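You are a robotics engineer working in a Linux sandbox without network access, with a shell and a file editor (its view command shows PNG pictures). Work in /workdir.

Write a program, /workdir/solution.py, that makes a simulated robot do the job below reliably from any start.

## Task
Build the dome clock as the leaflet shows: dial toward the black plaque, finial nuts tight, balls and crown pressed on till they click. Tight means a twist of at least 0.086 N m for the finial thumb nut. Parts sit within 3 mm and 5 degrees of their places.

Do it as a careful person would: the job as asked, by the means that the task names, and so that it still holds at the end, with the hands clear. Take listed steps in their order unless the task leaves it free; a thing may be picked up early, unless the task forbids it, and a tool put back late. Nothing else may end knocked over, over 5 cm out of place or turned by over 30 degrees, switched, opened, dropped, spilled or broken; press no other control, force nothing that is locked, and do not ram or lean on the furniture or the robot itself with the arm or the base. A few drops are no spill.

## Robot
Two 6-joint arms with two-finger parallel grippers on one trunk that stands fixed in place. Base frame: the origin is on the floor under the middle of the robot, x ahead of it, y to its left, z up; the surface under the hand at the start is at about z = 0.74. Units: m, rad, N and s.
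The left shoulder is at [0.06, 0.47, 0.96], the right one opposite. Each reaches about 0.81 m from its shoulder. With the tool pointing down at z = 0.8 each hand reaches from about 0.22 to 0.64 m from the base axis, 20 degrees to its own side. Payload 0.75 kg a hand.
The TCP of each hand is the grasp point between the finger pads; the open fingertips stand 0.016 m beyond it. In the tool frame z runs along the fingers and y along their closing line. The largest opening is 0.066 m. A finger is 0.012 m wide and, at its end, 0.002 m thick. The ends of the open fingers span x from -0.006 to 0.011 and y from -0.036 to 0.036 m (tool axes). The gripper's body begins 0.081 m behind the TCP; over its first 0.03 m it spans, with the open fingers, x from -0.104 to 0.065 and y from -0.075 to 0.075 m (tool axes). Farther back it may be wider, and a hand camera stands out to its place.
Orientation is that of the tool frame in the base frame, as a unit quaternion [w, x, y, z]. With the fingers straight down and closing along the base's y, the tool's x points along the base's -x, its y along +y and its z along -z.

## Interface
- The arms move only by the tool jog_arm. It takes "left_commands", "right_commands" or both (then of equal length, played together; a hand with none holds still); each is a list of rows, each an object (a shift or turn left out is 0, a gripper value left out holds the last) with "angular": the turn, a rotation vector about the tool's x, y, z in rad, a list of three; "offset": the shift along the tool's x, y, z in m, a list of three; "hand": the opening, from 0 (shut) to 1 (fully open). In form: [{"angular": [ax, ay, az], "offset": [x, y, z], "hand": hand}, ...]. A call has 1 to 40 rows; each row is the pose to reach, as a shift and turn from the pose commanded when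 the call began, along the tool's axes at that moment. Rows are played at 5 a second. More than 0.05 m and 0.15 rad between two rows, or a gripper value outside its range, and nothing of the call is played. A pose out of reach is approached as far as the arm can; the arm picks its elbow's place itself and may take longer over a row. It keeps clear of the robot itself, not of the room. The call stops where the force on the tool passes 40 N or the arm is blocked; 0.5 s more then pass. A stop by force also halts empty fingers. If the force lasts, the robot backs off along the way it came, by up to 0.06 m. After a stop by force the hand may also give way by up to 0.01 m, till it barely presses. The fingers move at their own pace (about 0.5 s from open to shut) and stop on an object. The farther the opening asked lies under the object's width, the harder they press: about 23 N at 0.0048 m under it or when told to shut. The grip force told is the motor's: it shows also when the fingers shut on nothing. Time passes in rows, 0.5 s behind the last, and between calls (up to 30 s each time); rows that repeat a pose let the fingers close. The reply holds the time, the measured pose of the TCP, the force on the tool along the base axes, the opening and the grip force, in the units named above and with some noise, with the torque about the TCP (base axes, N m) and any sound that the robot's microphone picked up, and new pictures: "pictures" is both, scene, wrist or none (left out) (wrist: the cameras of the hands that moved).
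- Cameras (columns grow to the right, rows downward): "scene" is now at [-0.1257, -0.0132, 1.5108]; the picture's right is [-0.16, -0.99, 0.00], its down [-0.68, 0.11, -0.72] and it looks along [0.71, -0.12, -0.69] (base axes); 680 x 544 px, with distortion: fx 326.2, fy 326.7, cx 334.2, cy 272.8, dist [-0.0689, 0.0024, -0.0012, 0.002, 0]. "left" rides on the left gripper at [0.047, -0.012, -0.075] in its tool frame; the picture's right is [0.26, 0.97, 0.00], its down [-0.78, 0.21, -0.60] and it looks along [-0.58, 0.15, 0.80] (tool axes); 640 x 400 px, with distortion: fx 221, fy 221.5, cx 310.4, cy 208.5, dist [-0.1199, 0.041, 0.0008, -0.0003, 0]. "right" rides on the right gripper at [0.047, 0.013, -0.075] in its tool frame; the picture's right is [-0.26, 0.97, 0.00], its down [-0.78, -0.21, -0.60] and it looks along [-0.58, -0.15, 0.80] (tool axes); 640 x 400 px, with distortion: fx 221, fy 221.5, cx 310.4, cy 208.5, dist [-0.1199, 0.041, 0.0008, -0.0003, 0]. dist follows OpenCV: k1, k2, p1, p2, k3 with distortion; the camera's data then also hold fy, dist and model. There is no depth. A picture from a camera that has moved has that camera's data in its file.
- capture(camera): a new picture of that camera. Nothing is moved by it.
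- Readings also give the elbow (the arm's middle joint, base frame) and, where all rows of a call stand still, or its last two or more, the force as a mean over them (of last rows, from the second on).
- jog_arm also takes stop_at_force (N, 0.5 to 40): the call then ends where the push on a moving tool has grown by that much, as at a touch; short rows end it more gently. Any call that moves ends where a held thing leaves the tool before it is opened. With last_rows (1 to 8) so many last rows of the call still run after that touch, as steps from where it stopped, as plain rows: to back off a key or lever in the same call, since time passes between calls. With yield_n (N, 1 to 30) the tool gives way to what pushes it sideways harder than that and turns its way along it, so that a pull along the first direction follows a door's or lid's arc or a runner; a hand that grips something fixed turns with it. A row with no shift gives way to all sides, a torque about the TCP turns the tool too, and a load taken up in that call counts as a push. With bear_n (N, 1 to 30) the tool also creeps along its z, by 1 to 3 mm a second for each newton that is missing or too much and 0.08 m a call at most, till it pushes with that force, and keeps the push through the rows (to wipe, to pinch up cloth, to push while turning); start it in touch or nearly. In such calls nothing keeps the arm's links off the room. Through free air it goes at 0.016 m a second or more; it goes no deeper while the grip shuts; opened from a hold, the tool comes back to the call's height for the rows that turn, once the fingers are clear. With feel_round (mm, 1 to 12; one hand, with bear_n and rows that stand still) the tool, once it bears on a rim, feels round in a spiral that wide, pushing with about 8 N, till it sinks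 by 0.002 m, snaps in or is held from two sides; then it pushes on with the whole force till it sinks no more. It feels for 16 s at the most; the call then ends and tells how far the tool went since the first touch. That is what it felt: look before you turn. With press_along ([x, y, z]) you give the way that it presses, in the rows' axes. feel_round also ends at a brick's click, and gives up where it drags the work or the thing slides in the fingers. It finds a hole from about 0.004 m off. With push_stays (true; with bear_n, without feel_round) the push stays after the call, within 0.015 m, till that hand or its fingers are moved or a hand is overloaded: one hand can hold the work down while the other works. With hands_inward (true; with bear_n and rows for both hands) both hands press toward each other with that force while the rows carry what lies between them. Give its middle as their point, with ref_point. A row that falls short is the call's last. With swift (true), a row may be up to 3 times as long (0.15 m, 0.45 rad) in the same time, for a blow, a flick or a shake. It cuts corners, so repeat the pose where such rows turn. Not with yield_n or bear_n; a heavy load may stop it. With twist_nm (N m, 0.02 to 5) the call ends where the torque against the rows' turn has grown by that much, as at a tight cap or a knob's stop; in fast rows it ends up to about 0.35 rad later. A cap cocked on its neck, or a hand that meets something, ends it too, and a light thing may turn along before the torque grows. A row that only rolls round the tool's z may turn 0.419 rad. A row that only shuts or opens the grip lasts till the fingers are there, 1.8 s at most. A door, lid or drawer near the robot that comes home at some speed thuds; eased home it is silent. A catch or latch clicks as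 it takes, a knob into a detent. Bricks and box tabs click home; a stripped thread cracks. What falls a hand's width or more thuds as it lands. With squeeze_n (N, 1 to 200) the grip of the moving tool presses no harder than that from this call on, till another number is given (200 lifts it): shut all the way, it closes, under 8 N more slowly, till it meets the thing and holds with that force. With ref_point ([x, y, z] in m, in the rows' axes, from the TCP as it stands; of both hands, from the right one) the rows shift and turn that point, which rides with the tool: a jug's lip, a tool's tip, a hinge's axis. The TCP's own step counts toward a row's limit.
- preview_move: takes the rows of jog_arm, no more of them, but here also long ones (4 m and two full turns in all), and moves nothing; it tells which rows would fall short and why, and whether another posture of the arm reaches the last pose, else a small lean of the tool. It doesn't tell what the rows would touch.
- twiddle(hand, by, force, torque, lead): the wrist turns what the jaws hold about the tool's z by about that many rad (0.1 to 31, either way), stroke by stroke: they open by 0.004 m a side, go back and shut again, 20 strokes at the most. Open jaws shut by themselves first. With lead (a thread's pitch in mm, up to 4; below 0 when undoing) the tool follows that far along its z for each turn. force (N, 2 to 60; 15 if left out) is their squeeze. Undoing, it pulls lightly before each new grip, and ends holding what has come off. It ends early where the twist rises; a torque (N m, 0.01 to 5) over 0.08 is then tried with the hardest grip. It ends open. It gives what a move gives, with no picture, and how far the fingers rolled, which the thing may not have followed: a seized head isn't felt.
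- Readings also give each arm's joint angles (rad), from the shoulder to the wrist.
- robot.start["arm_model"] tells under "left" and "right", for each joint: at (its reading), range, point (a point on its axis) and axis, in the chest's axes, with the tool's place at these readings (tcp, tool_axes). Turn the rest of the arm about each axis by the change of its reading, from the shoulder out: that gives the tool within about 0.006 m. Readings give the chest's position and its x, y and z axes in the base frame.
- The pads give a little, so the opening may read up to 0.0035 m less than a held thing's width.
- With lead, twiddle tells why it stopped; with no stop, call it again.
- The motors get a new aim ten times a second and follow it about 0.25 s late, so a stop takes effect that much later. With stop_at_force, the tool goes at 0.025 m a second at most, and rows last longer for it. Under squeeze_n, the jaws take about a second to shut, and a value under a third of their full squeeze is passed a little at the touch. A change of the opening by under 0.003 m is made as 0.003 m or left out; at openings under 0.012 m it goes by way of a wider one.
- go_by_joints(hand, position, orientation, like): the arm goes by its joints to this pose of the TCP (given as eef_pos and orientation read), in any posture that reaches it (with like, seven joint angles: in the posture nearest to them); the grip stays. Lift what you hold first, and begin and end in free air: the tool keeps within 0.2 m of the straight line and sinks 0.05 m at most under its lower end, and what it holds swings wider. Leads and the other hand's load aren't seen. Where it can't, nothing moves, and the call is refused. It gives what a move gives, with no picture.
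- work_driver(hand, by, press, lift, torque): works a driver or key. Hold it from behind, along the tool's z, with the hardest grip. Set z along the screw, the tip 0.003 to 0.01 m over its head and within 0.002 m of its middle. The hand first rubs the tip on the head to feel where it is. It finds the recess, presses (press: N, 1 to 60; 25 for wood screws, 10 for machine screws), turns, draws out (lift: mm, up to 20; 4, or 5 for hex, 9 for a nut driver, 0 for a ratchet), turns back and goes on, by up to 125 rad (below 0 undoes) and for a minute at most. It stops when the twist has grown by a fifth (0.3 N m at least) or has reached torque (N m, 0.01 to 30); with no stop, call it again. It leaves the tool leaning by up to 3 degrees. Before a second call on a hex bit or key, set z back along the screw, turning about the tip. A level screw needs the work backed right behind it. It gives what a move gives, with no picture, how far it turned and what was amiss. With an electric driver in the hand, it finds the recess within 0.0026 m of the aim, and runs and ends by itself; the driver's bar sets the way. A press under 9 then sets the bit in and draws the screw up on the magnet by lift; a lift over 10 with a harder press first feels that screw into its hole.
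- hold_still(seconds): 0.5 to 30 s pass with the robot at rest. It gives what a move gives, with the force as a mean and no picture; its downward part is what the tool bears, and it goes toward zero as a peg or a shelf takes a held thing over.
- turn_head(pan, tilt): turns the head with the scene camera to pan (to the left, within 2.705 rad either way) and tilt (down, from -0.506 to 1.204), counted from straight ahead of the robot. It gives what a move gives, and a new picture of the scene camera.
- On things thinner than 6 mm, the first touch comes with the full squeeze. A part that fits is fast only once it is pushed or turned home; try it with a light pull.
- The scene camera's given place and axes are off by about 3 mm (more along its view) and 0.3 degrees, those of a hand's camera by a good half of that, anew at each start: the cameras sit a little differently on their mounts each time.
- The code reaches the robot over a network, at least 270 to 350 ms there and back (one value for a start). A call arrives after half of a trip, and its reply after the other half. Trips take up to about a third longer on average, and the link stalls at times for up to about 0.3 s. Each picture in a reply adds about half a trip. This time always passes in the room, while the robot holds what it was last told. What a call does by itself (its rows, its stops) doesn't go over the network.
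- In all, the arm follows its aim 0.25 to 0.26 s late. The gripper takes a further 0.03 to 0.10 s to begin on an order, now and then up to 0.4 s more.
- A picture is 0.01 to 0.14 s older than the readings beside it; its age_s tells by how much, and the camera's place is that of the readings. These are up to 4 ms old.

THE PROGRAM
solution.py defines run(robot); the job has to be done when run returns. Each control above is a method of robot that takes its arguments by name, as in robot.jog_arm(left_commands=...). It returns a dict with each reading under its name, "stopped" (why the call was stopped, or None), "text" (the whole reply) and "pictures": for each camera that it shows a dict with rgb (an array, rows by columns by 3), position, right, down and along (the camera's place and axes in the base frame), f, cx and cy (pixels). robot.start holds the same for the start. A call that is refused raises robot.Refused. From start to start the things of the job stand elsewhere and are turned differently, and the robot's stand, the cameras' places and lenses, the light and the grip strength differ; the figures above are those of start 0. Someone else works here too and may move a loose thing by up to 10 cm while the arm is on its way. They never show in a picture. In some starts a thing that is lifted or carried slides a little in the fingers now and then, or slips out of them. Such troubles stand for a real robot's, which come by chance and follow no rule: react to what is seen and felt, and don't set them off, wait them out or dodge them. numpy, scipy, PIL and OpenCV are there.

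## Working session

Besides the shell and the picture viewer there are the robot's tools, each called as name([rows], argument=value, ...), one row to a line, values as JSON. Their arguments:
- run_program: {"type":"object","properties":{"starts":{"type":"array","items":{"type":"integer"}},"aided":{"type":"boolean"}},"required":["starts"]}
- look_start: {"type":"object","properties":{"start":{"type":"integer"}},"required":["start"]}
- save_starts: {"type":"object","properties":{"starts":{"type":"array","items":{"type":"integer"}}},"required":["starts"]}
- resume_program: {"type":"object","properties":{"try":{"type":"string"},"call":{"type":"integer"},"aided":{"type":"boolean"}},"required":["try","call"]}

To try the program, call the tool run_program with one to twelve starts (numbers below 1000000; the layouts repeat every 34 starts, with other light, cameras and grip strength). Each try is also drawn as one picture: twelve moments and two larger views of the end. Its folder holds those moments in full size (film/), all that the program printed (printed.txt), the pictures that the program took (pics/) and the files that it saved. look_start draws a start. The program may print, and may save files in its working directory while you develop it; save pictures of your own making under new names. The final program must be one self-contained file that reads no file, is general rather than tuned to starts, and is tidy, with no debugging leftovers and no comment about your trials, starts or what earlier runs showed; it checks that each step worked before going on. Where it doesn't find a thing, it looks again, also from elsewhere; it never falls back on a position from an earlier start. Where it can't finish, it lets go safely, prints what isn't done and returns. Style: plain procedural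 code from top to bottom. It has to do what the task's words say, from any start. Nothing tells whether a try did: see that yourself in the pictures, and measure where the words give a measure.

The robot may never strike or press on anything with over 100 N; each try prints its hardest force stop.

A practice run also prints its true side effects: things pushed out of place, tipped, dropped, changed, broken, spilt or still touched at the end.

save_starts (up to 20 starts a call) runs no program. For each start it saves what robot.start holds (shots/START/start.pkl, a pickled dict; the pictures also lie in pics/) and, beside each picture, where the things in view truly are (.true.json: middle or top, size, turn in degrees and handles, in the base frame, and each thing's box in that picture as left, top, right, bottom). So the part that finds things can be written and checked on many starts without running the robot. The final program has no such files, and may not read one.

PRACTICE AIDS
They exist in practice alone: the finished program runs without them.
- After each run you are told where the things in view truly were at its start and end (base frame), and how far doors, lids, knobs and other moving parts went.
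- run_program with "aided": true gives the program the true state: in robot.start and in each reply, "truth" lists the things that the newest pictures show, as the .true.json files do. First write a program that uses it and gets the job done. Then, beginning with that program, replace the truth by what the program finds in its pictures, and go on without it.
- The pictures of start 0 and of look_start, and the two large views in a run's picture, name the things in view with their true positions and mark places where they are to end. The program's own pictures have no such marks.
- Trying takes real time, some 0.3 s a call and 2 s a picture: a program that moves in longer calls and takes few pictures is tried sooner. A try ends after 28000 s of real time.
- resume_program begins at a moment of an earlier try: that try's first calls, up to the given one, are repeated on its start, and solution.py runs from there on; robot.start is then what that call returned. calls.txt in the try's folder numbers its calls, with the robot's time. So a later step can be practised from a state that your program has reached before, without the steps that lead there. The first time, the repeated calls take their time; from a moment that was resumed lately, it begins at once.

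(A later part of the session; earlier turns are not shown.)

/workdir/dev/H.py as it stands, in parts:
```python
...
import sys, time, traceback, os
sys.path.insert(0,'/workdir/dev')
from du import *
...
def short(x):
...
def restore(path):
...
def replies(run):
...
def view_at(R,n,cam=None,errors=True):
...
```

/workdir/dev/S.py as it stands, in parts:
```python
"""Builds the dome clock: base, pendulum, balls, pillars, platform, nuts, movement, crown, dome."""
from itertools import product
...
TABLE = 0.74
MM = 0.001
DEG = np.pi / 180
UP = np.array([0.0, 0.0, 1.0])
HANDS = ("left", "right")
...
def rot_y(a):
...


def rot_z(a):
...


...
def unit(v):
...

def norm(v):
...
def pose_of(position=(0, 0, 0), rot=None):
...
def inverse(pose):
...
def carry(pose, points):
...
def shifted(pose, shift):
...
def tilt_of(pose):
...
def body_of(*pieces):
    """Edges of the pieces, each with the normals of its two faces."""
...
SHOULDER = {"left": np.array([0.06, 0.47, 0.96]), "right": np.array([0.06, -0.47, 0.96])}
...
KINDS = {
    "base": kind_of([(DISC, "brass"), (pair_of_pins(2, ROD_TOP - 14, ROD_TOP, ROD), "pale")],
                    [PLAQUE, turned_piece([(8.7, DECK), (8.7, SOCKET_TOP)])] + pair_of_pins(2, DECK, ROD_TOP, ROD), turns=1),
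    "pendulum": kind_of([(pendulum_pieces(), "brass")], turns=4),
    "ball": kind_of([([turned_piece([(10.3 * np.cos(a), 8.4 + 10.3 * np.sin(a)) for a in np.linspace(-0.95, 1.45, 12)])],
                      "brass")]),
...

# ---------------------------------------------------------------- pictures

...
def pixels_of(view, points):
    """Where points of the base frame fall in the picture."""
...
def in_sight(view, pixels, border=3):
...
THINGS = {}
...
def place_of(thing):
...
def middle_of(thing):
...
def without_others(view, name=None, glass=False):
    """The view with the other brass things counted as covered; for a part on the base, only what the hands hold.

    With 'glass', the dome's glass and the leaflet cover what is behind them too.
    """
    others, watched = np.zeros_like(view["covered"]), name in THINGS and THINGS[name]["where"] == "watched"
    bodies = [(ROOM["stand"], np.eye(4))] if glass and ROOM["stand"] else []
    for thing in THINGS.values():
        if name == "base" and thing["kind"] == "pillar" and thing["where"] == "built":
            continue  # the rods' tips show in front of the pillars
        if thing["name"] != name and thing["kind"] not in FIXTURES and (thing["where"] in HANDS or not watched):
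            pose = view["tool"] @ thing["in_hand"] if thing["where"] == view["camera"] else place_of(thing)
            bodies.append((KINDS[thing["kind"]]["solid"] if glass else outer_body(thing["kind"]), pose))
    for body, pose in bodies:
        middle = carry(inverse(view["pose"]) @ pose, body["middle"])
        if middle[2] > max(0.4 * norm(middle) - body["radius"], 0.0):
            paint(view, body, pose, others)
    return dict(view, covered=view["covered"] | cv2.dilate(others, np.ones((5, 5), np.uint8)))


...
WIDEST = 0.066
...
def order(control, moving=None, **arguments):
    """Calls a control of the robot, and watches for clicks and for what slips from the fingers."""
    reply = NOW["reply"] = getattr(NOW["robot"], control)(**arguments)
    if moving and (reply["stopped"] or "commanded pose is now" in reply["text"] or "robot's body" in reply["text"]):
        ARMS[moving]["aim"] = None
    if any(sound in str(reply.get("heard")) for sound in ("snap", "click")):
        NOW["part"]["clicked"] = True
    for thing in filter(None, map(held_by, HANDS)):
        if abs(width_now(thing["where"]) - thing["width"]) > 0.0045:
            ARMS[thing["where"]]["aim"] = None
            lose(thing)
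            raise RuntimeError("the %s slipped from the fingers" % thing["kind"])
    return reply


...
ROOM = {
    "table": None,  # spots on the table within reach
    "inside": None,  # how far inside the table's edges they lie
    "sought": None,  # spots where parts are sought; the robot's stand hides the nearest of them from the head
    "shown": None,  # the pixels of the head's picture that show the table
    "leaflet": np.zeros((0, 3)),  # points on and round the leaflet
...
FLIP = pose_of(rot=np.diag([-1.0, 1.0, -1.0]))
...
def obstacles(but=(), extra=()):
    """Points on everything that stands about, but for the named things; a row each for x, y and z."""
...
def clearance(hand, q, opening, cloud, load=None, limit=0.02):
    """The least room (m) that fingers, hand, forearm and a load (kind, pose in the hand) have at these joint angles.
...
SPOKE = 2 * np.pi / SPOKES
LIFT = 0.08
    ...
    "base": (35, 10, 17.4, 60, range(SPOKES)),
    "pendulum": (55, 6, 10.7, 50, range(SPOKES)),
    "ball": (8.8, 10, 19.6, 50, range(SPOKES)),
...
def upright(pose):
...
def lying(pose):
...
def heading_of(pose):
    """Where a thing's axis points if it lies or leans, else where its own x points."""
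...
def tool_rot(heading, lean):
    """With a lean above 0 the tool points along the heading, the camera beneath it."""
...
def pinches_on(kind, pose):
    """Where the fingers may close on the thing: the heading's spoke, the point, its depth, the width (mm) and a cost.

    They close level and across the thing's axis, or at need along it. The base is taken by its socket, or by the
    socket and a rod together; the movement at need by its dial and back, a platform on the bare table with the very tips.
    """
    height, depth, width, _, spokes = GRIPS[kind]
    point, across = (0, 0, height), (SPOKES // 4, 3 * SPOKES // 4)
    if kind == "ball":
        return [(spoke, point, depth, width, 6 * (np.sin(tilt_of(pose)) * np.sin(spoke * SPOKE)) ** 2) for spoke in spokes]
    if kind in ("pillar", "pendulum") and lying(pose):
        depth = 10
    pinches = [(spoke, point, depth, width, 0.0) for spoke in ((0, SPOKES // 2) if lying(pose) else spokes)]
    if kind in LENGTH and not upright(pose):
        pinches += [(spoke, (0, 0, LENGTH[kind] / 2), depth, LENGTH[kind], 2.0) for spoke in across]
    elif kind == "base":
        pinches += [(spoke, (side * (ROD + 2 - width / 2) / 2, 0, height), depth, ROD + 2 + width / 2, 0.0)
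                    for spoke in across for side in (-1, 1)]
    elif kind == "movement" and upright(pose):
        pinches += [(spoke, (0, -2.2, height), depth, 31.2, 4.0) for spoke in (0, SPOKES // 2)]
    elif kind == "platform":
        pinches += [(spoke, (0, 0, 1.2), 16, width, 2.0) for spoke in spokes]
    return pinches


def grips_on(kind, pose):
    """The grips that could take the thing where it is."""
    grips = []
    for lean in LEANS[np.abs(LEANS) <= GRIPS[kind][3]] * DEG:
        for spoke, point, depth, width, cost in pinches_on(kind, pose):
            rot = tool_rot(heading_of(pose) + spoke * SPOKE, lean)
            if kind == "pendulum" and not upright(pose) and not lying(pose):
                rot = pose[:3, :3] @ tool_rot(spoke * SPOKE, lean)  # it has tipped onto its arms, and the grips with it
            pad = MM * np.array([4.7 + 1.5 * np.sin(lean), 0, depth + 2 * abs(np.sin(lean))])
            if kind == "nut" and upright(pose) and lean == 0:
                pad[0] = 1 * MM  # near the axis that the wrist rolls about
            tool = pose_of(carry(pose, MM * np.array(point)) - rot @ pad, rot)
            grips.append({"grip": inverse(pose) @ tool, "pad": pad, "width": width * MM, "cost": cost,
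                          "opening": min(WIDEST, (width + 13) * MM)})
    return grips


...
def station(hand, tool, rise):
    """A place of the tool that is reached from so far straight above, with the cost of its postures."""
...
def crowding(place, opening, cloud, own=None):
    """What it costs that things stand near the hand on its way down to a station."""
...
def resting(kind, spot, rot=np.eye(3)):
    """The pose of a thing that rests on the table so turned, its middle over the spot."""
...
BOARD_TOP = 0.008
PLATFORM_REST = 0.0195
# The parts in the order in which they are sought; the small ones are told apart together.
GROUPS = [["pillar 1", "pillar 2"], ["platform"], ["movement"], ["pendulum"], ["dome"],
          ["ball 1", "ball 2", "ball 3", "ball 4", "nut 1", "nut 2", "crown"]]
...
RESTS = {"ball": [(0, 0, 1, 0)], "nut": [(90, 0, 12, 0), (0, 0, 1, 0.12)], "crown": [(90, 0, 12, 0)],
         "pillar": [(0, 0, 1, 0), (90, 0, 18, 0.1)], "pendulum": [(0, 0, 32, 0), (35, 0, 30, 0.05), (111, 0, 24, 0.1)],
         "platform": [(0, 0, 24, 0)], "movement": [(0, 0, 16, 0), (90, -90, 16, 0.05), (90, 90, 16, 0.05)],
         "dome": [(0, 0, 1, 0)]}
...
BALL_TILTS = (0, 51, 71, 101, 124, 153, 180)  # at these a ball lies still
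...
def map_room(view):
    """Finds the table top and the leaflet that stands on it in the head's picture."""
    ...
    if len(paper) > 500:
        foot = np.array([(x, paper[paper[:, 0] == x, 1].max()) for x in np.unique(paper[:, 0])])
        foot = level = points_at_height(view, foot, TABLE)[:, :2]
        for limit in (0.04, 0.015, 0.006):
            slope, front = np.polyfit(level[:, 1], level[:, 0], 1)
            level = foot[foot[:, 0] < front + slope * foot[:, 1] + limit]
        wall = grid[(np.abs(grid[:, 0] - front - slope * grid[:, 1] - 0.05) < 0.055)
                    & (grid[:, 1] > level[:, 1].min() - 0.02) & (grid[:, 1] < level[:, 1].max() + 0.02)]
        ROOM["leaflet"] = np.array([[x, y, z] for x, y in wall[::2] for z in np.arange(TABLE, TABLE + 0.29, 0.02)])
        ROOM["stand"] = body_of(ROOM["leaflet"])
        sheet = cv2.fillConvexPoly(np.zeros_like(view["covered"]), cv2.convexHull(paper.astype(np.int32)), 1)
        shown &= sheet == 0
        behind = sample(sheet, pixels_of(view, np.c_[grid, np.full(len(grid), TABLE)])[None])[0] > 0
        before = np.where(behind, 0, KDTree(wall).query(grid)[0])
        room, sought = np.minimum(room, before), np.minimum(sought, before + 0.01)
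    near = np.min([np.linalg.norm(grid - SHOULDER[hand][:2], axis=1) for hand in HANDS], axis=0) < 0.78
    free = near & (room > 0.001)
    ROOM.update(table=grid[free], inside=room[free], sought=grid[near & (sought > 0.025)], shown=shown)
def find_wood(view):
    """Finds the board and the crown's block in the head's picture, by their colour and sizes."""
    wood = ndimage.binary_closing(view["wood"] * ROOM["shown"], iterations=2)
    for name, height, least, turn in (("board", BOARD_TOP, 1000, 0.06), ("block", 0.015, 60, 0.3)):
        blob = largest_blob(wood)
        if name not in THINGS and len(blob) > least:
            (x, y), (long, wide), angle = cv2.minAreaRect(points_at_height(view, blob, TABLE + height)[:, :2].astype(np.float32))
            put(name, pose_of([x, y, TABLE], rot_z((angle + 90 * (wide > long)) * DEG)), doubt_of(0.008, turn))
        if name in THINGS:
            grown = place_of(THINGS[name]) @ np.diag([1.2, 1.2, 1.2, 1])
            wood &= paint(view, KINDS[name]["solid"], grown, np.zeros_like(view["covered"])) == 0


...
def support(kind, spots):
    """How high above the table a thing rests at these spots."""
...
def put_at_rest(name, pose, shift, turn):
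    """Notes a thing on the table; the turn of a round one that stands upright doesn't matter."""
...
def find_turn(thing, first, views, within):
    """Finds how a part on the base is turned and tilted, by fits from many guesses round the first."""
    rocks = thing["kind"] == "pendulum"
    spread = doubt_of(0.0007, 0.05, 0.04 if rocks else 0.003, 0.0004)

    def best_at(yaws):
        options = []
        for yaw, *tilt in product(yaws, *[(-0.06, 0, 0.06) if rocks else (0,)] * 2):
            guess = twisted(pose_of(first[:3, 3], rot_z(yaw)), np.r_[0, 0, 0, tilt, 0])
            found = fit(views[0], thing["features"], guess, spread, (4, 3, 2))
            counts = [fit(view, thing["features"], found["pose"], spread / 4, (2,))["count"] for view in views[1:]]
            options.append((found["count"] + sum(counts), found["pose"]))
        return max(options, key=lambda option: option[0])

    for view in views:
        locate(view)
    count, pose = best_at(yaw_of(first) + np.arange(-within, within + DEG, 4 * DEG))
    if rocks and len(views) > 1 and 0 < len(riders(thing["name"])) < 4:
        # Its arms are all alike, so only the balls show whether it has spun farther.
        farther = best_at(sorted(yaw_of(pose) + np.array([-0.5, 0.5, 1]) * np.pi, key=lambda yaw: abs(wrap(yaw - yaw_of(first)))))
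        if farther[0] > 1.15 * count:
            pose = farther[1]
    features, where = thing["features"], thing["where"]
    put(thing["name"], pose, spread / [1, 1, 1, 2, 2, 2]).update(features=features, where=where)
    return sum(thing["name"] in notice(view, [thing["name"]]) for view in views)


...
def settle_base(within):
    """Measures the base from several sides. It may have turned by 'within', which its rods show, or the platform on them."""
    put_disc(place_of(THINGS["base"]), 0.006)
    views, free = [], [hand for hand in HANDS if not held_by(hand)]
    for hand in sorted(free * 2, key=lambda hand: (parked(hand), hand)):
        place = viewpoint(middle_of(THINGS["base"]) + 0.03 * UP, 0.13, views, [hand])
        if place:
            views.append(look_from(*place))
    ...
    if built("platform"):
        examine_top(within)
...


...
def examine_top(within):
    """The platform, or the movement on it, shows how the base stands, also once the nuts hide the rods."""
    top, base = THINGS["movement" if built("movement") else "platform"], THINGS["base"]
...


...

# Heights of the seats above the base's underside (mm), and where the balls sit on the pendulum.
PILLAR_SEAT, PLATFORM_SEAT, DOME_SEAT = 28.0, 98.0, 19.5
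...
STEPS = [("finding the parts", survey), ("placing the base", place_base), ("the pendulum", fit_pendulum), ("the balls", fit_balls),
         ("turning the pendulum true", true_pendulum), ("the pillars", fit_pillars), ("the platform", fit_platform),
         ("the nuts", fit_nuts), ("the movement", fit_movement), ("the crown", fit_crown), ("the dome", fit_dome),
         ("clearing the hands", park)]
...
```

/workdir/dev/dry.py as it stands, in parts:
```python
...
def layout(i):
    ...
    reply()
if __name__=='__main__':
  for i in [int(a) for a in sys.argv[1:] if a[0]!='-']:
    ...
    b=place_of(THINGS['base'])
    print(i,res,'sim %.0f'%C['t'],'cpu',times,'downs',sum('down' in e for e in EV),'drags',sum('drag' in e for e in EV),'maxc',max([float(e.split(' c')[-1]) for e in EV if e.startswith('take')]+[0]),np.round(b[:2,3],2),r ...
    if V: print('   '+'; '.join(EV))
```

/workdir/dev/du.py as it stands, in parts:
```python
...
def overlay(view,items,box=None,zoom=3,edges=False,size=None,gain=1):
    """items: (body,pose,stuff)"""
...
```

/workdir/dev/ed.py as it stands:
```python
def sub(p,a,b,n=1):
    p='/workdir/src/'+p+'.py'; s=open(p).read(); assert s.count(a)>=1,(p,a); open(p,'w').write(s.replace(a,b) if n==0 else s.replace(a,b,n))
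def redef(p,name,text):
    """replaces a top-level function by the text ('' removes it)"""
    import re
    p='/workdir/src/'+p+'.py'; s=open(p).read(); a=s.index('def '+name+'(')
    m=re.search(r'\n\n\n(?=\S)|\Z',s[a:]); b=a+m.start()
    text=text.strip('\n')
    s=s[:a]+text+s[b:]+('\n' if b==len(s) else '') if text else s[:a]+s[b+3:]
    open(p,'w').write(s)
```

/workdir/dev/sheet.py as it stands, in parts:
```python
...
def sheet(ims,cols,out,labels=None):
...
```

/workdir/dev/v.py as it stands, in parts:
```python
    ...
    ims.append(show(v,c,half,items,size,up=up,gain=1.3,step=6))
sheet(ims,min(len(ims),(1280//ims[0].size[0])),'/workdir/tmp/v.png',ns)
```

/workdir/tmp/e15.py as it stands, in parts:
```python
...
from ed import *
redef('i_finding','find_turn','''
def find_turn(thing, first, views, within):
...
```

View /workdir/runs/039_start345/film.png

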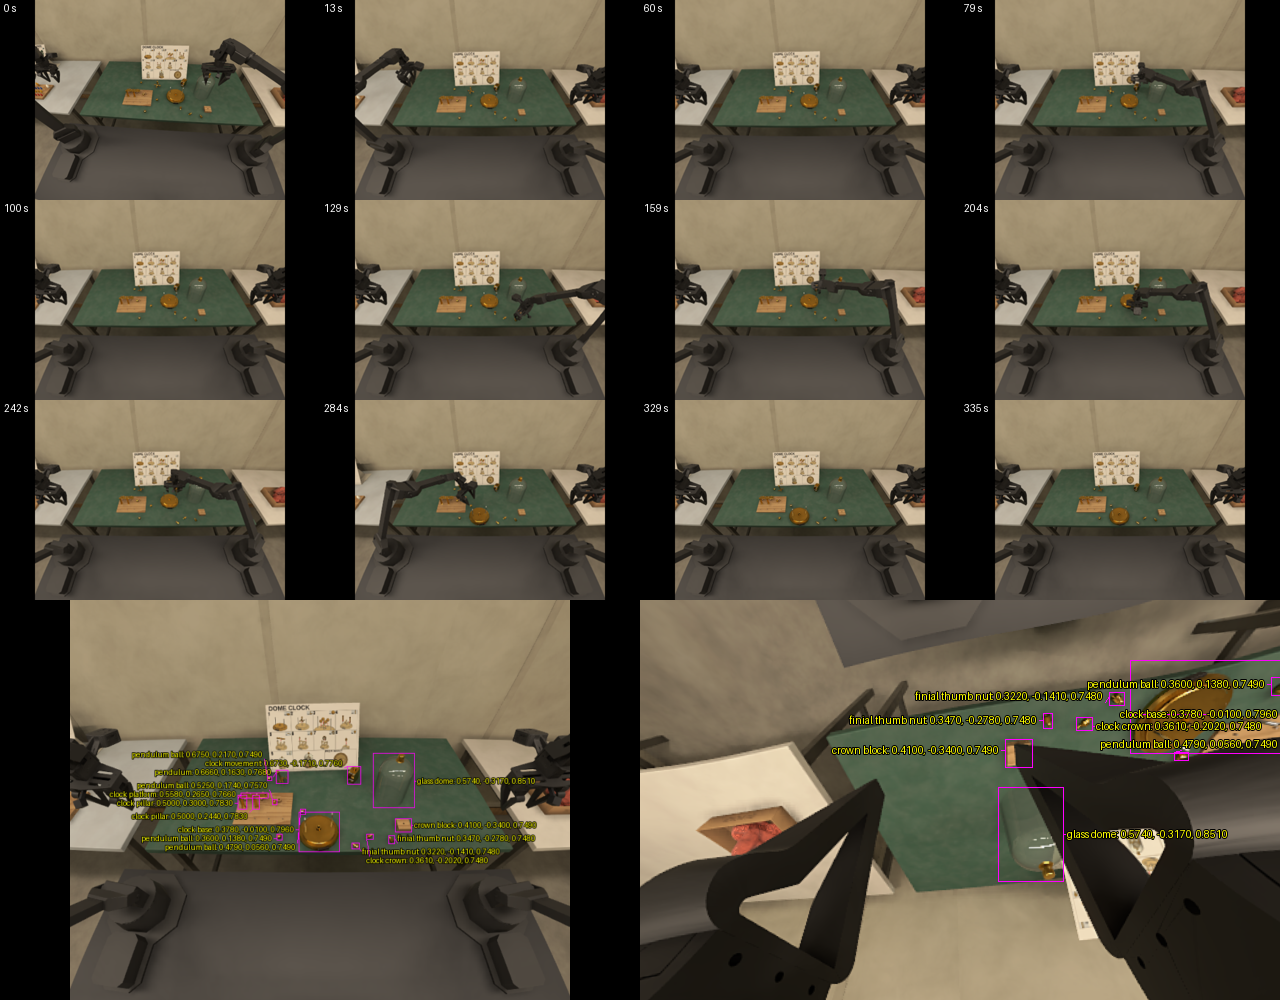

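```bash
cd /workdir; cat > tmp/p5.py <<'EOF'
import sys; sys.path.insert(0,'/workdir/dev')
from H import *
import S
for run in sys.argv[1:]:
    R=replies(run); T=None
    for r in R.values():
        T=next((t for t in r.get('truth',[]) if 'leaf' in t['name']),T)
    n=next(n for n,r in R.items() if n and r.get('pictures') and 'scene' in r['pictures'])
    ROOM['leaflet']=np.zeros((0,3)); v=view_at(R,n,'scene'); map_room(v); Lf=ROOM['leaflet']
    print(run,T and {k:v for k,v in T.items() if k not in('name','box')}, len(Lf) and (Lf.min(0).round(3)[:2],Lf.max(0).round(3)[:2]))
EOF
python tmp/p5.py $(ls runs | grep -E "^03[89]") | cut -c1-300
```

```text
038_start310 {'centre': [0.732, 0.16, 0.873], 'size': [0.42, 0.193, 0.265], 'yaw': -87.0, 'tilt': 0, 'foot_top_z': [0.74, 1.005]} (array([ 0.63, -0.06]), array([0.75, 0.38]))
038_start314 {'centre': [0.733, 0.277, 0.873], 'size': [0.42, 0.193, 0.265], 'yaw': -91.0, 'tilt': 0, 'foot_top_z': [0.74, 1.005]} (array([0.65, 0.07]), array([0.76, 0.52]))
038_start315 {'centre': [0.73, 0.151, 0.873], 'size': [0.42, 0.193, 0.265], 'yaw': -75.0, 'tilt': 0, 'foot_top_z': [0.74, 1.005]} (array([ 0.59, -0.09]), array([0.8 , 0.35]))
038_start322 {'centre': [0.737, 0.019, 0.873], 'size': [0.42, 0.193, 0.265], 'yaw': -93.0, 'tilt': 0, 'foot_top_z': [0.74, 1.005]} (array([ 0.65, -0.19]), array([0.77, 0.25]))
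038_start327 {'centre': [0.734, 0.122, 0.873], 'size': [0.42, 0.193, 0.265], 'yaw': -88.0, 'tilt': 0, 'foot_top_z': [0.74, 1.005]} (array([ 0.64, -0.1 ]), array([0.75, 0.34]))
038_start328 {'centre': [0.775, 0.037, 0.873], 'size': [0.42, 0.193, 0.265], 'yaw': -90.0, 'tilt': 0, 'foot_top_z': [0.74, 1.005]} (array([ 0.68, -0.18]), array([0.79, 0.26]))
038_start329 {'centre': [0.759, 0.197, 0.873], 'size': [0.42, 0.193, 0.265], 'yaw': -94.0, 'tilt': 0, 'foot_top_z': [0.74, 1.005]} (array([ 0.65, -0.02]), array([0.78, 0.42]))
038_start330 {'centre': [0.845, 0.152, 0.873], 'size': [0.42, 0.193, 0.265], 'yaw': -89.0, 'tilt': 0, 'foot_top_z': [0.74, 1.005]} (array([ 0.76, -0.07]), array([0.86, 0.38]))
038_start331 {'centre': [0.76, 0.037, 0.873], 'size': [0.42, 0.193, 0.265], 'yaw': -97.0, 'tilt': 0, 'foot_top_z': [0.74, 1.005]} (array([ 0.65, -0.16]), array([0.8 , 0.28]))
038_start332 {'centre': [0.82, 0.205, 0.873], 'size': [0.42, 0.193, 0.265], 'yaw': -99.0, 'tilt': 0, 'foot_top_z': [0.74, 1.005]} (array([0.7, 0. ]), array([0.87, 0.44]))
038_start333 {'centre': [0.782, 0.037, 0.873], 'size': [0.42, 0.193, 0.265], 'yaw': -84.0, 'tilt': 0, 'foot_top_z': [0.74, 1.005]} (array([ 0.68, -0.19]), array([0.82, 0.24]))
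038_start334 {'centre': [0.826, -0.083, 0.873], 'size': [0.42, 0.193, 0.265], 'yaw': -96.0, 'tilt': 0, 'foot_top_z': [0.74, 1.005]} (array([ 0.71, -0.29]), array([0.86, 0.14]))
039_start340 {'centre': [0.834, 0.039, 0.873], 'size': [0.42, 0.193, 0.265], 'yaw': -85.0, 'tilt': 0, 'foot_top_z': [0.74, 1.005]} (array([ 0.73, -0.19]), array([0.87, 0.25]))
039_start341 {'centre': [0.753, 0.057, 0.873], 'size': [0.42, 0.193, 0.265], 'yaw': -93.0, 'tilt': 0, 'foot_top_z': [0.74, 1.005]} (array([ 0.65, -0.16]), array([0.77, 0.29]))
039_start342 {'centre': [0.833, 0.118, 0.873], 'size': [0.42, 0.193, 0.265], 'yaw': -80.0, 'tilt': 0, 'foot_top_z': [0.74, 1.005]} (array([ 0.72, -0.13]), array([0.89, 0.32]))
039_start343 {'centre': [0.684, 0.184, 0.873], 'size': [0.42, 0.193, 0.265], 'yaw': -88.0, 'tilt': 0, 'foot_top_z': [0.74, 1.005]} (array([ 0.59, -0.04]), array([0.7 , 0.41]))
039_start345 {'centre': [0.831, 0.012, 0.873], 'size': [0.42, 0.193, 0.265], 'yaw': -87.0, 'tilt': 0, 'foot_top_z': [0.74, 1.005]} (array([ 0.73, -0.18]), array([0.85, 0.23]))
039_start346 {'centre': [0.806, 0.068, 0.873], 'size': [0.42, 0.193, 0.265], 'yaw': -102.0, 'tilt': 0, 'foot_top_z': [0.74, 1.005]} (array([ 0.67, -0.13]), array([0.87, 0.3 ]))
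039_start347 {'centre': [0.76, 0.138, 0.873], 'size': [0.42, 0.193, 0.265], 'yaw': -99.0, 'tilt': 0, 'foot_top_z': [0.74, 1.005]} (array([ 0.64, -0.07]), array([0.8 , 0.38]))
039_start348 {'centre': [0.733, 0.277, 0.873], 'size': [0.42, 0.193, 0.265], 'yaw': -91.0, 'tilt': 0, 'foot_top_z': [0.74, 1.005]} (array([0.64, 0.06]), array([0.75, 0.51]))
039_start362 {'centre': [0.775, 0.037, 0.873], 'size': [0.42, 0.193, 0.265], 'yaw': -90.0, 'tilt': 0, 'foot_top_z': [0.74, 1.005]} (array([ 0.68, -0.19]), array([0.78, 0.26]))
039_start366 {'centre': [0.82, 0.205, 0.873], 'size': [0.42, 0.193, 0.265], 'yaw': -100.0, 'tilt': 0, 'foot_top_z': [0.74, 1.005]} (array([0.71, 0.02]), array([0.88, 0.46]))
039_start369 {'centre': [0.721, 0.165, 0.873], 'size': [0.42, 0.193, 0.265], 'yaw': -89.0, 'tilt': 0, 'foot_top_z': [0.74, 1.005]} (array([ 0.62, -0.05]), array([0.72, 0.39]))
039_start373 {'centre': [0.739, 0.139, 0.873], 'size': [0.42, 0.193, 0.265], 'yaw': -85.0, 'tilt': 0, 'foot_top_z': [0.74, 1.005]} (array([ 0.64, -0.09]), array([0.78, 0.36]))
```

```bash
cd /workdir; cat > tmp/p6.py <<'EOF'
import sys; sys.path.insert(0,'/workdir/dev')
from H import *
import S
ims=[]
for run in sys.argv[1:]:
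    R=replies(run); T=None
    for r in R.values():
        T=next((t for t in r.get('truth',[]) if 'leaf' in t['name']),T)
    P=pose_of([*T['centre'][:2],TABLE],rot_z((T['yaw']+90)*DEG))
    sheet_=body_of(np.array([[-.0965+d+s*z,y,z] for d in(0,.001) for y in(-.21,.21) for z,s in((0,0),(.265,.5))]))
    best=[]
    for n,r in R.items():
        if n and r.get('pictures') and 'scene' not in r['pictures'] and n<400:
            v=view_at(R,n); c=carry(P,[[-.0965,-.21,0],[.04,-.21,.265],[.04,.21,.265],[-.0965,.21,0]]); ok=in_sight(v,pixels_of(v,c))&(carry(inverse(v['pose']),c)[:,2]>.05)
            side=abs(unit(P[:3,3]-v['pose'][:3,3])[1])
            best.append((ok[1]*ok[0]+ok[2]*ok[3]+side,n))
    n=max(best)[1]; v=view_at(R,n); ims.append(overlay(v,[(sheet_,P)],box=(0,0,640,400),zoom=1))
sheet(ims,2,'/workdir/tmp/v.png',sys.argv[1:])
EOF
python tmp/p6.py 039_start345 039_start343 039_start369 039_start341
```

```text
(no output)
```

View /workdir/tmp/v.png

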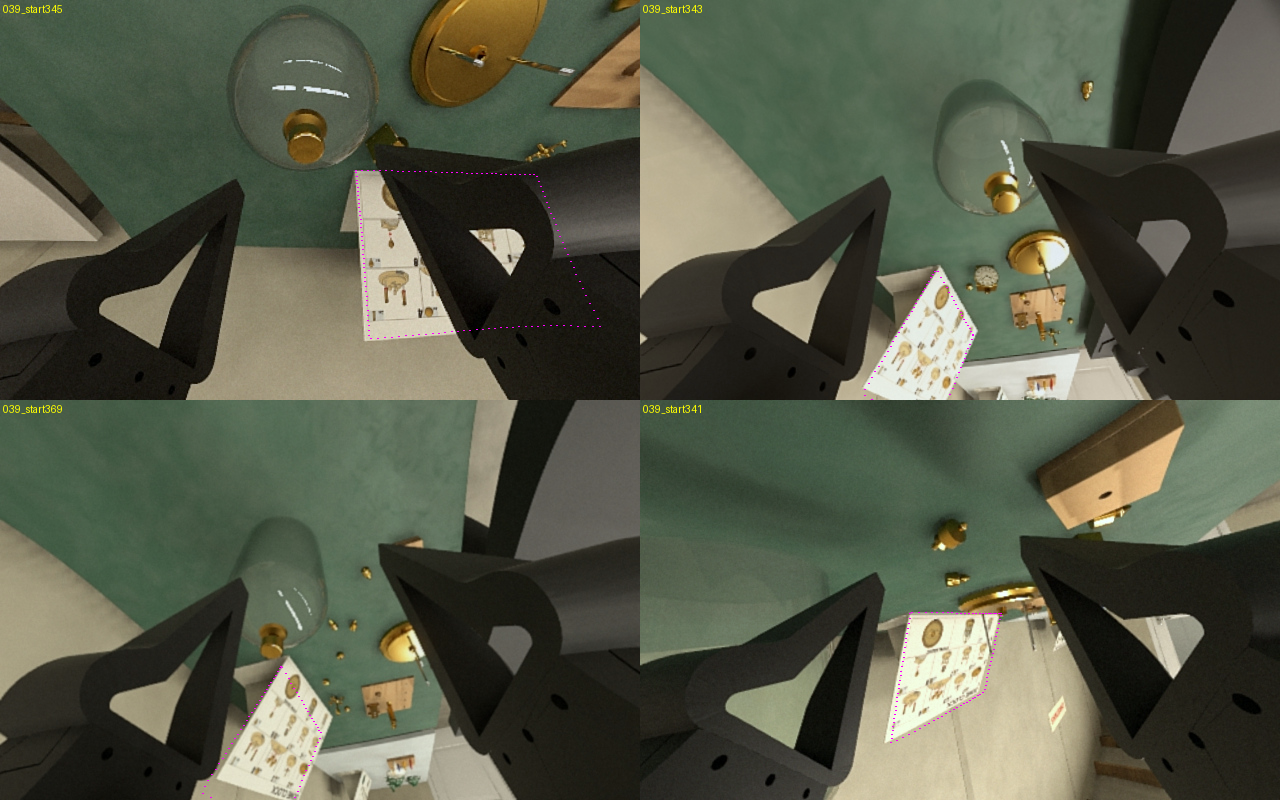

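```bash
cd /workdir; cat > tmp/e16.py <<'EOF'
import sys; sys.path.insert(0,'/workdir/dev')
from ed import *
sub('i_finding','''        ROOM["leaflet"] = np.array([[x, y, z] for x, y in wall[::2] for z in np.arange(TABLE, TABLE + 0.29, 0.02)])
''','''        rising = np.r_[LEAFLET_LEAN * unit(np.array([1, -slope])), 1]
        ROOM["leaflet"] = np.array([[x, y, TABLE] + height * rising for x, y in wall[::2] for height in np.arange(0, 0.29, 0.02)])
''')
sub('i_finding','''PLATFORM_REST = 0.0195
''','''PLATFORM_REST = 0.0195
LEAFLET_LEAN = 0.42  # it leans back by a little more than this share of its height
''')
sub('h_grips','''"pendulum": (55, 6, 10.7, 50,''','''"pendulum": (55, 6, 10.7, 60,''')
sub('h_grips','''    """The grips that could take the thing where it is."""
    grips = []
''','''    """The grips that could take the thing where it is. Where the pendulum has tipped onto its arms, they tip with it."""
    grips, tipped = [], kind == "pendulum" and not upright(pose) and not lying(pose)
    frame = pose[:3, :3] if tipped else rot_z(heading_of(pose))
''')
sub('h_grips','''            rot = tool_rot(heading_of(pose) + spoke * SPOKE, lean)
            if kind == "pendulum" and not upright(pose) and not lying(pose):
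                rot = pose[:3, :3] @ tool_rot(spoke * SPOKE, lean)  # it has tipped onto its arms, and the grips with it
''','''            rot = frame @ tool_rot(spoke * SPOKE, lean)
''')
sub('h_grips','''"opening": min(WIDEST, (width + 13) * MM)})
    return grips''','''"opening": min(WIDEST, (width + 13 + 9 * tipped) * MM)})
    return grips''')
EOF
python tmp/e16.py; cat > dev/dry2.py <<'EOF'
"""dry run with parts moved/toppled at random just before their step: dry2.py seed layouts..."""
import sys; sys.path.insert(0,'/workdir/dev')
from dry import *
WHO={'the pendulum':['pendulum'],'the balls':['ball 1','ball 2'],'the pillars':['pillar 1'],'the platform':['platform'],'the nuts':['nut 1','nut 2'],'the movement':['movement'],'the crown':['crown'],'the dome':['dome']}
def upset(name,rng,drop):
    t=THINGS[name]; k=t['kind']; c=middle_of(t)[:2]; cloud=obstacles([name]).T; cloud=cloud[cloud[:,2]>TABLE+.009]; tree=KDTree(cloud[:,:2])
    for _ in range(300):
        a=rng.uniform(0,6.28); d=np.array([np.cos(a),np.sin(a)])
        spot=c+d*rng.uniform(.04,.1) if not drop else c+(place_of(THINGS['base'])[:2,3]-c)*rng.uniform(0,1)+d*rng.uniform(0,.15)
        if KDTree(ROOM['table'][ROOM['inside']>.03]).query(spot)[0]>.008 or min(norm(spot-SHOULDER[h][:2]) for h in HANDS)>.72: continue
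        opts=RESTS[k]; tilt,turn=opts[rng.integers(len(opts))][:2] if (drop or k in('pendulum','pillar')) and k!='nut' else opts[0][:2]
        if k=='ball': tilt=rng.choice(BALL_TILTS) if drop else 0
        rot=rot_z(rng.uniform(0,6.28))@rot_y(tilt*DEG)@rot_z(turn*DEG)
        s=float(support(k,spot)); s=min(s,BOARD_TOP); p=shifted(resting(k,spot,rot),s*UP); pts=carry(p,KINDS[k]['skin'])
        if tree.query(pts[:,:2])[0].min()<.01: continue
        on=support('ball',pts[:,:2])>0
        if on.any() and not on.all(): continue
        put_at_rest(name,p,.001,.01); return f"{name} {np.round(spot,2)} tilt{tilt} head{heading_of(p)/DEG:.0f} {'drop' if drop else 'move'}"
if __name__=='__main__':
  sd=int(sys.argv[1])
  for i in [int(a) for a in sys.argv[2:] if a[0]!='-']:
    layout(i); C['t']=0; EV.clear(); rng=np.random.default_rng(sd*100+i); out=[]
    for title,step in S.STEPS[1:]:
        what=[upset(n,rng,rng.random()<.5 and n!='dome') for n in WHO.get(title,[])]
        try: step()
        except Exception as e:
            out.append(f'FAIL {e!r} {what}'); pickle.dump((0,{k:getattr(S,k) for k in ('LOST','THINGS','STAYS','DOUBT','ERRORS','ARMS','ROOM')}),open(f'/workdir/tmp/fail_{sd}_{i}.pkl','wb'))
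            if not isinstance(e,RuntimeError): traceback.print_exc()
            break
    print(i,out or 'ok','sim %.0f'%C['t'],flush=True)
    if V: print('   '+'; '.join(EV))
EOF
cd dev; python -c "import du,H"; (timeout 570 python dry2.py 1 $(seq 0 2 33) > ../tmp/d1.txt 2>&1 &) ; timeout 570 python dry2.py 1 $(seq 1 2 33) 2>&1 | tail -30; cat ../tmp/d1.txt
```

```text
1 ["FAIL RuntimeError('no hand can bring the platform to its place') ['platform [ 0.49 -0.02] tilt0 head82 drop']"] sim 1049
3 ["FAIL RuntimeError('no hand can bring the nut to its place') ['nut 1 [ 0.29 -0.11] tilt90 head-157 drop', 'nut 2 [ 0.26 -0.08] tilt90 head46 drop']"] sim 1304
5 ["FAIL RuntimeError('no hand can bring the movement to its place') ['movement [ 0.69 -0.13] tilt0 head-3 move']"] sim 1406
7 ["FAIL RuntimeError('no hand can bring the pillar to its place') ['pillar 1 [0.4  0.33] tilt90 head88 drop']"] sim 1001
9 ok sim 1600
11 ["FAIL RuntimeError('no hand can stand the movement up') ['movement [ 0.38 -0.28] tilt90 head21 drop']"] sim 1443
13 ["FAIL RuntimeError('no hand can stand the movement up') ['movement [ 0.48 -0.06] tilt90 head-48 drop']"] sim 1494
15 ["FAIL RuntimeError('no hand can stand the movement up') ['movement [0.41 0.08] tilt90 head-90 drop']"] sim 1604
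17 ok sim 1813
19 ok sim 1825
21 ["FAIL RuntimeError('no hand can stand the movement up') ['movement [0.29 0.16] tilt90 head6 drop']"] sim 1310
23 ok sim 1587
25 ok sim 1597
27 ok sim 1769
29 ["FAIL RuntimeError('no hand can bring the platform to its place') ['platform [0.37 0.11] tilt0 head-25 drop']"] sim 1062
31 ok sim 1699
33 ok sim 1889
0 ok sim 1974
2 ok sim 2120
4 ["FAIL RuntimeError('no hand can bring the platform to its place') ['platform [0.61 0.23] tilt0 head-101 move']"] sim 850
6 ["FAIL RuntimeError('no hand can bring the pendulum to its place') ['pendulum [0.65 0.15] tilt111 head-13 move']"] sim 154
8 ["FAIL RuntimeError('no hand can stand the movement up') ['movement [0.34 0.18] tilt90 head154 drop']"] sim 1585
10 ok sim 1935
12 ok sim 2009
14 ok sim 1720
16 ["FAIL RuntimeError('no hand can bring the nut to its place') ['nut 1 [ 0.48 -0.01] tilt90 head28 drop', 'nut 2 [ 0.6  -0.24] tilt90 head129 drop']"] sim 1141
18 ok sim 1824
20 ok sim 1539
22 ["FAIL RuntimeError('no hand can bring the platform to its place') ['platform [0.56 0.1 ] tilt0 head121 drop']"] sim 931
24 ["FAIL RuntimeError('no hand can bring the crown to its place') ['crown [ 0.49 -0.03] tilt90 head134 drop']"] sim 1881
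26 ok sim 1560
28 ok sim 1715
30 ["FAIL RuntimeError('no hand can bring the pendulum to its place') ['pendulum [0.53 0.27] tilt111 head0 drop']"] sim 103
32 ["FAIL RuntimeError('no hand can stand the movement up') ['movement [0.45 0.02] tilt90 head149 drop']"] sim 1788
```

```bash
cd /workdir; ls -d runs/03[3-9]* | wc -l; grep -h "^!!" runs/03[3-9]*/log.txt | sed -E 's/!! [0-9]+ At [^:]*: //' | sort | uniq -c | sort -rn; grep -l "slipped" runs/03[3-9]*/log.txt | wc -l; grep -H "slipped" runs/03[3-9]*/log.txt | sed -E 's/runs.//; s/.log.txt:!!//; s/ from the fingers.//; s/At [^:]*: the//' | tr '\n' ';'
```

```text
56
      9 the pendulum doesn't show on the base as it should.
      9 the fingers have lost the nut.
      9 the fingers didn't shut on the nut.
      8 the pendulum is not where it was.
      8 the movement is not where it was.
      8 the ball doesn't go on.
      7 the crown is not where it was.
      7 the base is not where it was.
      7 the ball slipped from the fingers.
      6 the right arm has no clear way.
      6 the platform doesn't go on.
      6 the crown doesn't click.
      5 the platform can't be moved out of the base's way.
      5 the front of the base can't be made out.
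      5 no hand can bring the pendulum to its place.
      5 no hand can bring the ball to its place.
      4 the platform is not where it was.
      4 the pendulum is not to be found.
      4 the nut is not where it was.
      4 the front of the movement can't be made out.
      4 the dome is not to be found.
      4 no hand can bring the platform to its place.
      4 no hand can bring the pillar to its place.
      4 a nut is not to be found.
      4 a ball doesn't click.
      3 the ball is not where it was.
      2 the pillar slipped from the fingers.
      2 the pillar doesn't go on.
      2 the pendulum slipped from the fingers.
      2 the nut slipped from the fingers.
      2 a straight move leaves the reach of the right arm.
      1 the right arm was stopped on its way.
      1 the platform doesn't show on the base as it should.
      1 the movement slipped from the fingers.
      1 the fingers didn't shut on the pendulum.
      1 the fingers didn't shut on the movement.
      1 the dome is not where it was.
      1 the dome doesn't go on.
      1 the crown slipped from the fingers.
      1 no hand can bring the nut to its place.
10
037_start280 139  pendulum slipped;037_start284 237  ball slipped;037_start286 1103  crown slipped;037_start289 420  ball slipped;037_start290 320  ball slipped;038_start331 70  ball slipped;038_start331 720  pillar slipped;039_start340 83  movement slipped;039_start340 1509  nut slipped;039_start346 327  ball slipped;039_start346 751  pillar slipped;039_start348 164  pendulum slipped;039_start348 987  nut slipped;039_start373 79  ball slipped;039_start373 542  ball slipped;
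```

```bash
cd /workdir; cat > tmp/p7.py <<'EOF'
import sys; sys.path.insert(0,'/workdir/dev')
from dry import *
from H import restore,short
for arg in sys.argv[1:]:
    f,name=arg.split(':'); layout(0); restore(f'/workdir/tmp/fail_{f}.pkl')
    t=THINGS[name]; here=place_of(t); cloud=obstacles([name]); own=carry(here,KINDS[t['kind']]['skin']).T
    print(arg,t['where'],short(here),'y-axis',np.round(here[:3,1],1),'base',short(place_of(THINGS['base'])))
    for h in HANDS:
        o=[]
        for g in grips_on(t['kind'],here):
            p=station(h,here@g['grip'],LIFT)
            if p['cost']<np.inf:
                c=crowding(p,g['opening'],cloud,own)
                o.append('%.0f:%s'%(np.sign(p['tool'][2,0]*-1)*tilt_of(p['tool']@FLIP)/DEG, 'ok%.1f'%c if c<np.inf else '%.0f/%.0f'%(min(clearance(h,q,g['opening'],cloud) for q in p['path'])*1e3,min(clearance(h,q,g['opening'],own) for q in p['path'])*1e3)))
        print('  ',h,' '.join(o[:40]))
EOF
python tmp/p7.py 1_1:platform 1_29:platform 1_4:platform 1_22:platform 1_11:movement 1_13:movement 1_15:movement 1_21:movement 1_8:movement 1_32:movement 1_6:pendulum 1_30:pendulum "1_7:pillar 1"
```

```text
1_1:platform loose [487.4 -17.7 740. ]y81.7t0.0 y-axis [-1.   0.1  0. ] base [320.  10. 740.]y-108.0t0.0
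   left 
   right -30:-6/-6 -30:-1/-1 -15:-7/-7 -15:-0/-0 15:-0/-0 30:-7/-7 30:-1/-1
1_29:platform loose [372.7 111.3 740. ]y-24.9t0.0 y-axis [0.4 0.9 0. ] base [319.   16.2 740. ]y-80.0t0.0
   left -30:-16/-6 -30:-10/-1 -15:-7/-7 -15:-16/-7 -15:-0/-0 -15:-11/-0 0:-6/-6 0:-9/-6 0:1/5 0:-6/5 15:-15/-7 15:-7/-7 15:-11/-0 15:-0/-0 30:-16/-7 30:-7/-7 30:-11/-1 30:-1/-1
   right 
1_4:platform loose [610.8 226.3 740. ]y-100.7t0.0 y-axis [ 1.  -0.2  0. ] base [310. -10. 740.]y116.0t0.0
   left 
   right 
1_22:platform loose [556.7 104.1 740. ]y121.4t0.0 y-axis [-0.9 -0.5  0. ] base [380.   0. 740.]y91.0t0.0
   left -30:-6/-6 -30:-1/-1 -15:-7/-7 -15:-0/-0 15:-7/-7 15:-0/-0 30:-7/-7 30:-1/-1
   right 
1_11:movement loose [ 350.2 -293.1  754. ]y-68.9t90.0 y-axis [ 0.  0. -1.] base [340.   0. 740.]y-90.0t0.0
   left 
   right -40:-16/-0 -30:-8/0 -15:20/0 -15:20/-0 0:20/0 15:20/0 40:20/0 50:16/0
1_13:movement loose [451.1 -34.2 754. ]y-138.2t90.0 y-axis [ 0. -0. -1.] base [330.  10. 740.]y71.0t0.0
   left 40:5/0 50:-13/0
   right -15:-18/0 0:-2/0 -0:20/-0 15:9/-0
1_15:movement loose [412.3 118.7 754. ]y-179.7t90.0 y-axis [ 0. -0. -1.] base [310. -10. 740.]y-91.0t0.0
   left -40:1/-0 -30:18/-0 -15:9/0 -15:19/-0 -0:9/0 0:9/-0 15:9/0 15:9/-0 30:20/0 40:20/0 50:16/0
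   right -40:-0/-0 -30:7/0 30:9/-1 40:3/-1 50:-3/-1
1_21:movement loose [257.4 159.2 754. ]y-83.6t90.0 y-axis [ 0.  0. -1.] base [310. -10. 740.]y125.0t0.0
   left -40:11/-0 -40:-38/-0 -30:20/0 -30:-33/-0 -15:20/0 -15:-13/-0 -0:20/0 0:15/-0 15:20/0 15:20/-0 30:7/0 30:20/-1 40:-8/0 40:20/-1 50:-34/0 50:16/-1
   right 
1_8:movement loose [367.6 161.7 754. ]y64.0t90.0 y-axis [-0. -0. -1.] base [310. -10. 740.]y-56.0t0.0
   left -40:-20/-0 -40:11/-0 -30:20/-0 -15:8/0 -15:20/-0 0:20/0 0:20/-0 15:20/0 15:20/-0 30:20/0 40:20/0 40:9/-1 50:16/0 50:-16/-1
   right 
1_32:movement loose [479.2  -3.2 754. ]y59.3t90.0 y-axis [-0. -0. -1.] base [310.  10. 740.]y78.0t0.0
   left -40:-31/-0 -30:-31/0 -15:-26/0 0:-2/0 15:11/-0 30:-7/-1 40:-21/-1 50:-36/-1
   right 
1_6:pendulum loose [617.7 152.6 768.4]y167.0t111.0 y-axis [0.2 1.  0. ] base [340.   0. 740.]y88.0t0.0
   left -40:0/-8 40:20/-7 50:12/-8 60:-4/-8
   right 
1_30:pendulum loose [495.3 270.2 776.4]y-179.8t111.0 y-axis [-0.  1.  0.] base [390.   0. 740.]y-85.0t0.0
   left -30:-1/-7 -15:-1/5 -15:-1/-3 0:-1/5 -0:-1/5 15:-1/5 15:-1/5 30:-1/-3 40:-1/-7 50:-1/-8 60:-4/-8
   right 
1_7:pillar 1 loose [402.5 368.8 748.5]y88.5t90.0 y-axis [ 1. -0.  0.] base [320.  20. 740.]y-130.0t0.0
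   left -40:-1/6 -40:-1/5 -30:-1/6 -30:-1/5 -15:-0/5 -15:-1/5 0:-1/5 0:-1/5 15:-1/5 15:-0/5 30:-1/5 30:-0/6 40:-1/5 40:-0/6 50:-1/4 50:-1/6
   right 
```

```bash
cd /workdir; for f in $(grep -l "slipped" runs/03[3-9]*/log.txt); do for n in $(grep slipped $f | awk '{print $2}'); do r=$(basename $(dirname $f)); echo "$r $n $(grep -E "^!! $n " $f | awk '{print $(NF-4)}')"; python dev/lg.py $r $((n-3)) $n | grep -E "^ ?[0-9]+ " | cut -c1-44 | tr '\n' '|' | sed -E 's/F\[[^|]*//g'; echo; done; done
```

```text
037_start280 139 pendulum
 136 j2 L [551.4 366.9 799.4] | 137 j2 L [551.1 367.1 799.2] | 138 j4 L [550.6 366.3 810.3] | 139 j6 L [550.6 366.8 872.6] |
037_start284 237 ball
 234 j2 L [264.9 41.7 761.3] | 235 j2 L [266.2 40.9 761.6] | 236 j4 L [265.3 42.1 771.5] | 237 j6 L [267.1 42. 836.9] |
037_start286 1103 crown
1100 j6 R [ 292.5 -371.4 836.7] |1101 j1 R [ 292.7 -371.3 836.9] |1102 go_by_0 R [ 292.9 -371.2 887.3] |1103 go_by_0 R [ 371.2 -169.6 888.1] |
037_start289 420 ball
 417 j2 L [414.6 7.2 830.1] | 418 j2 L [415.2 5.8 830. ] | 419 j3 L [414.7 6.6 830. ] | 420 j4 L [412. 7.6 855.1] |
037_start290 320 ball
 317 j6 L [444.7 64.7 836.8] | 318 j1 L [445. 64.6 837.7] | 319 go_by_0 L [444.2 64.9 879.2] | 320 go_by_0 L [443.4 64.6 881.1] |
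038_start331 70 ball
 67 j2 L [353.4 -10.8 759.5] | 68 j2 L [353. -11.9 759.2] | 69 j4 L [351. -10. 765.1] | 70 j6 L [352.3 -11.1 823.4] |
038_start331 720 pillar
 717 j4 L [467.5 281.6 823.6] | 718 j6 L [466.3 280. 891.8] | 719 j1 L [466.5 279.9 892.1] | 720 go_by_0 L [388.1 97.6 938.1] |
039_start340 83 movement
 80 j4 R [ 442. -120.8 794.4] | 81 j7 R [ 442.5 -120.1 862.7] | 82 j1 R [ 442.6 -119.9 863.1] | 83 go_by_0 R [ 351.8 -250.9 869.7] |
039_start340 1509 nut
1506 j2 R [ 473.8 -262.3 755.5] |1507 j2 R [ 473.9 -262.3 755.5] |1508 j4 R [ 472.4 -262.2 763.4] |1509 j6 R [ 474.9 -261.7 826. ] |
039_start346 327 ball
 324 j2 L [512.7 428.8 760.8] | 325 j2 L [513.8 429.4 760.6] | 326 j4 L [509.8 428.9 767.9] | 327 j6 L [513.1 430.1 837.3] |
039_start346 751 pillar
 748 j6 L [451.1 296.8 895.2] | 749 j1 L [451.3 296.7 895.6] | 750 go_by_0 L [450.3 296.5 958.2] | 751 go_by_0 L [390.5 62.3 962.4] |
039_start348 164 pendulum
 161 j2 L [559.8 370.3 802.8] | 162 j2 L [559.7 370.4 802.6] | 163 j4 L [558.9 370.8 813.8] | 164 j6 L [559.3 370.6 882. ] |
039_start348 987 nut
 984 j1 R [474. -91.1 835.7] | 985 go_by_0 R [ 481.6 -83.9 1005.4] | 986 go_by_0 R [ 512.6 -452.2 971.8] | 987 go_by_0 R [ 494.2 -451.1 838.4] |
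039_start373 79 ball
 76 j2 L [239.9 38.8 756.7] | 77 j2 L [240.4 37.6 756.6] | 78 j4 L [240.6 39.2 765.9] | 79 j6 L [241.1 38.6 825.2] |
039_start373 542 ball
 539 j6 L [365.2 288.3 842. ] | 540 j1 L [365.4 288.2 842.3] | 541 go_by_0 L [364.8 288.6 928.3] | 542 go_by_0 L [367. 144.8 930.8] |
```

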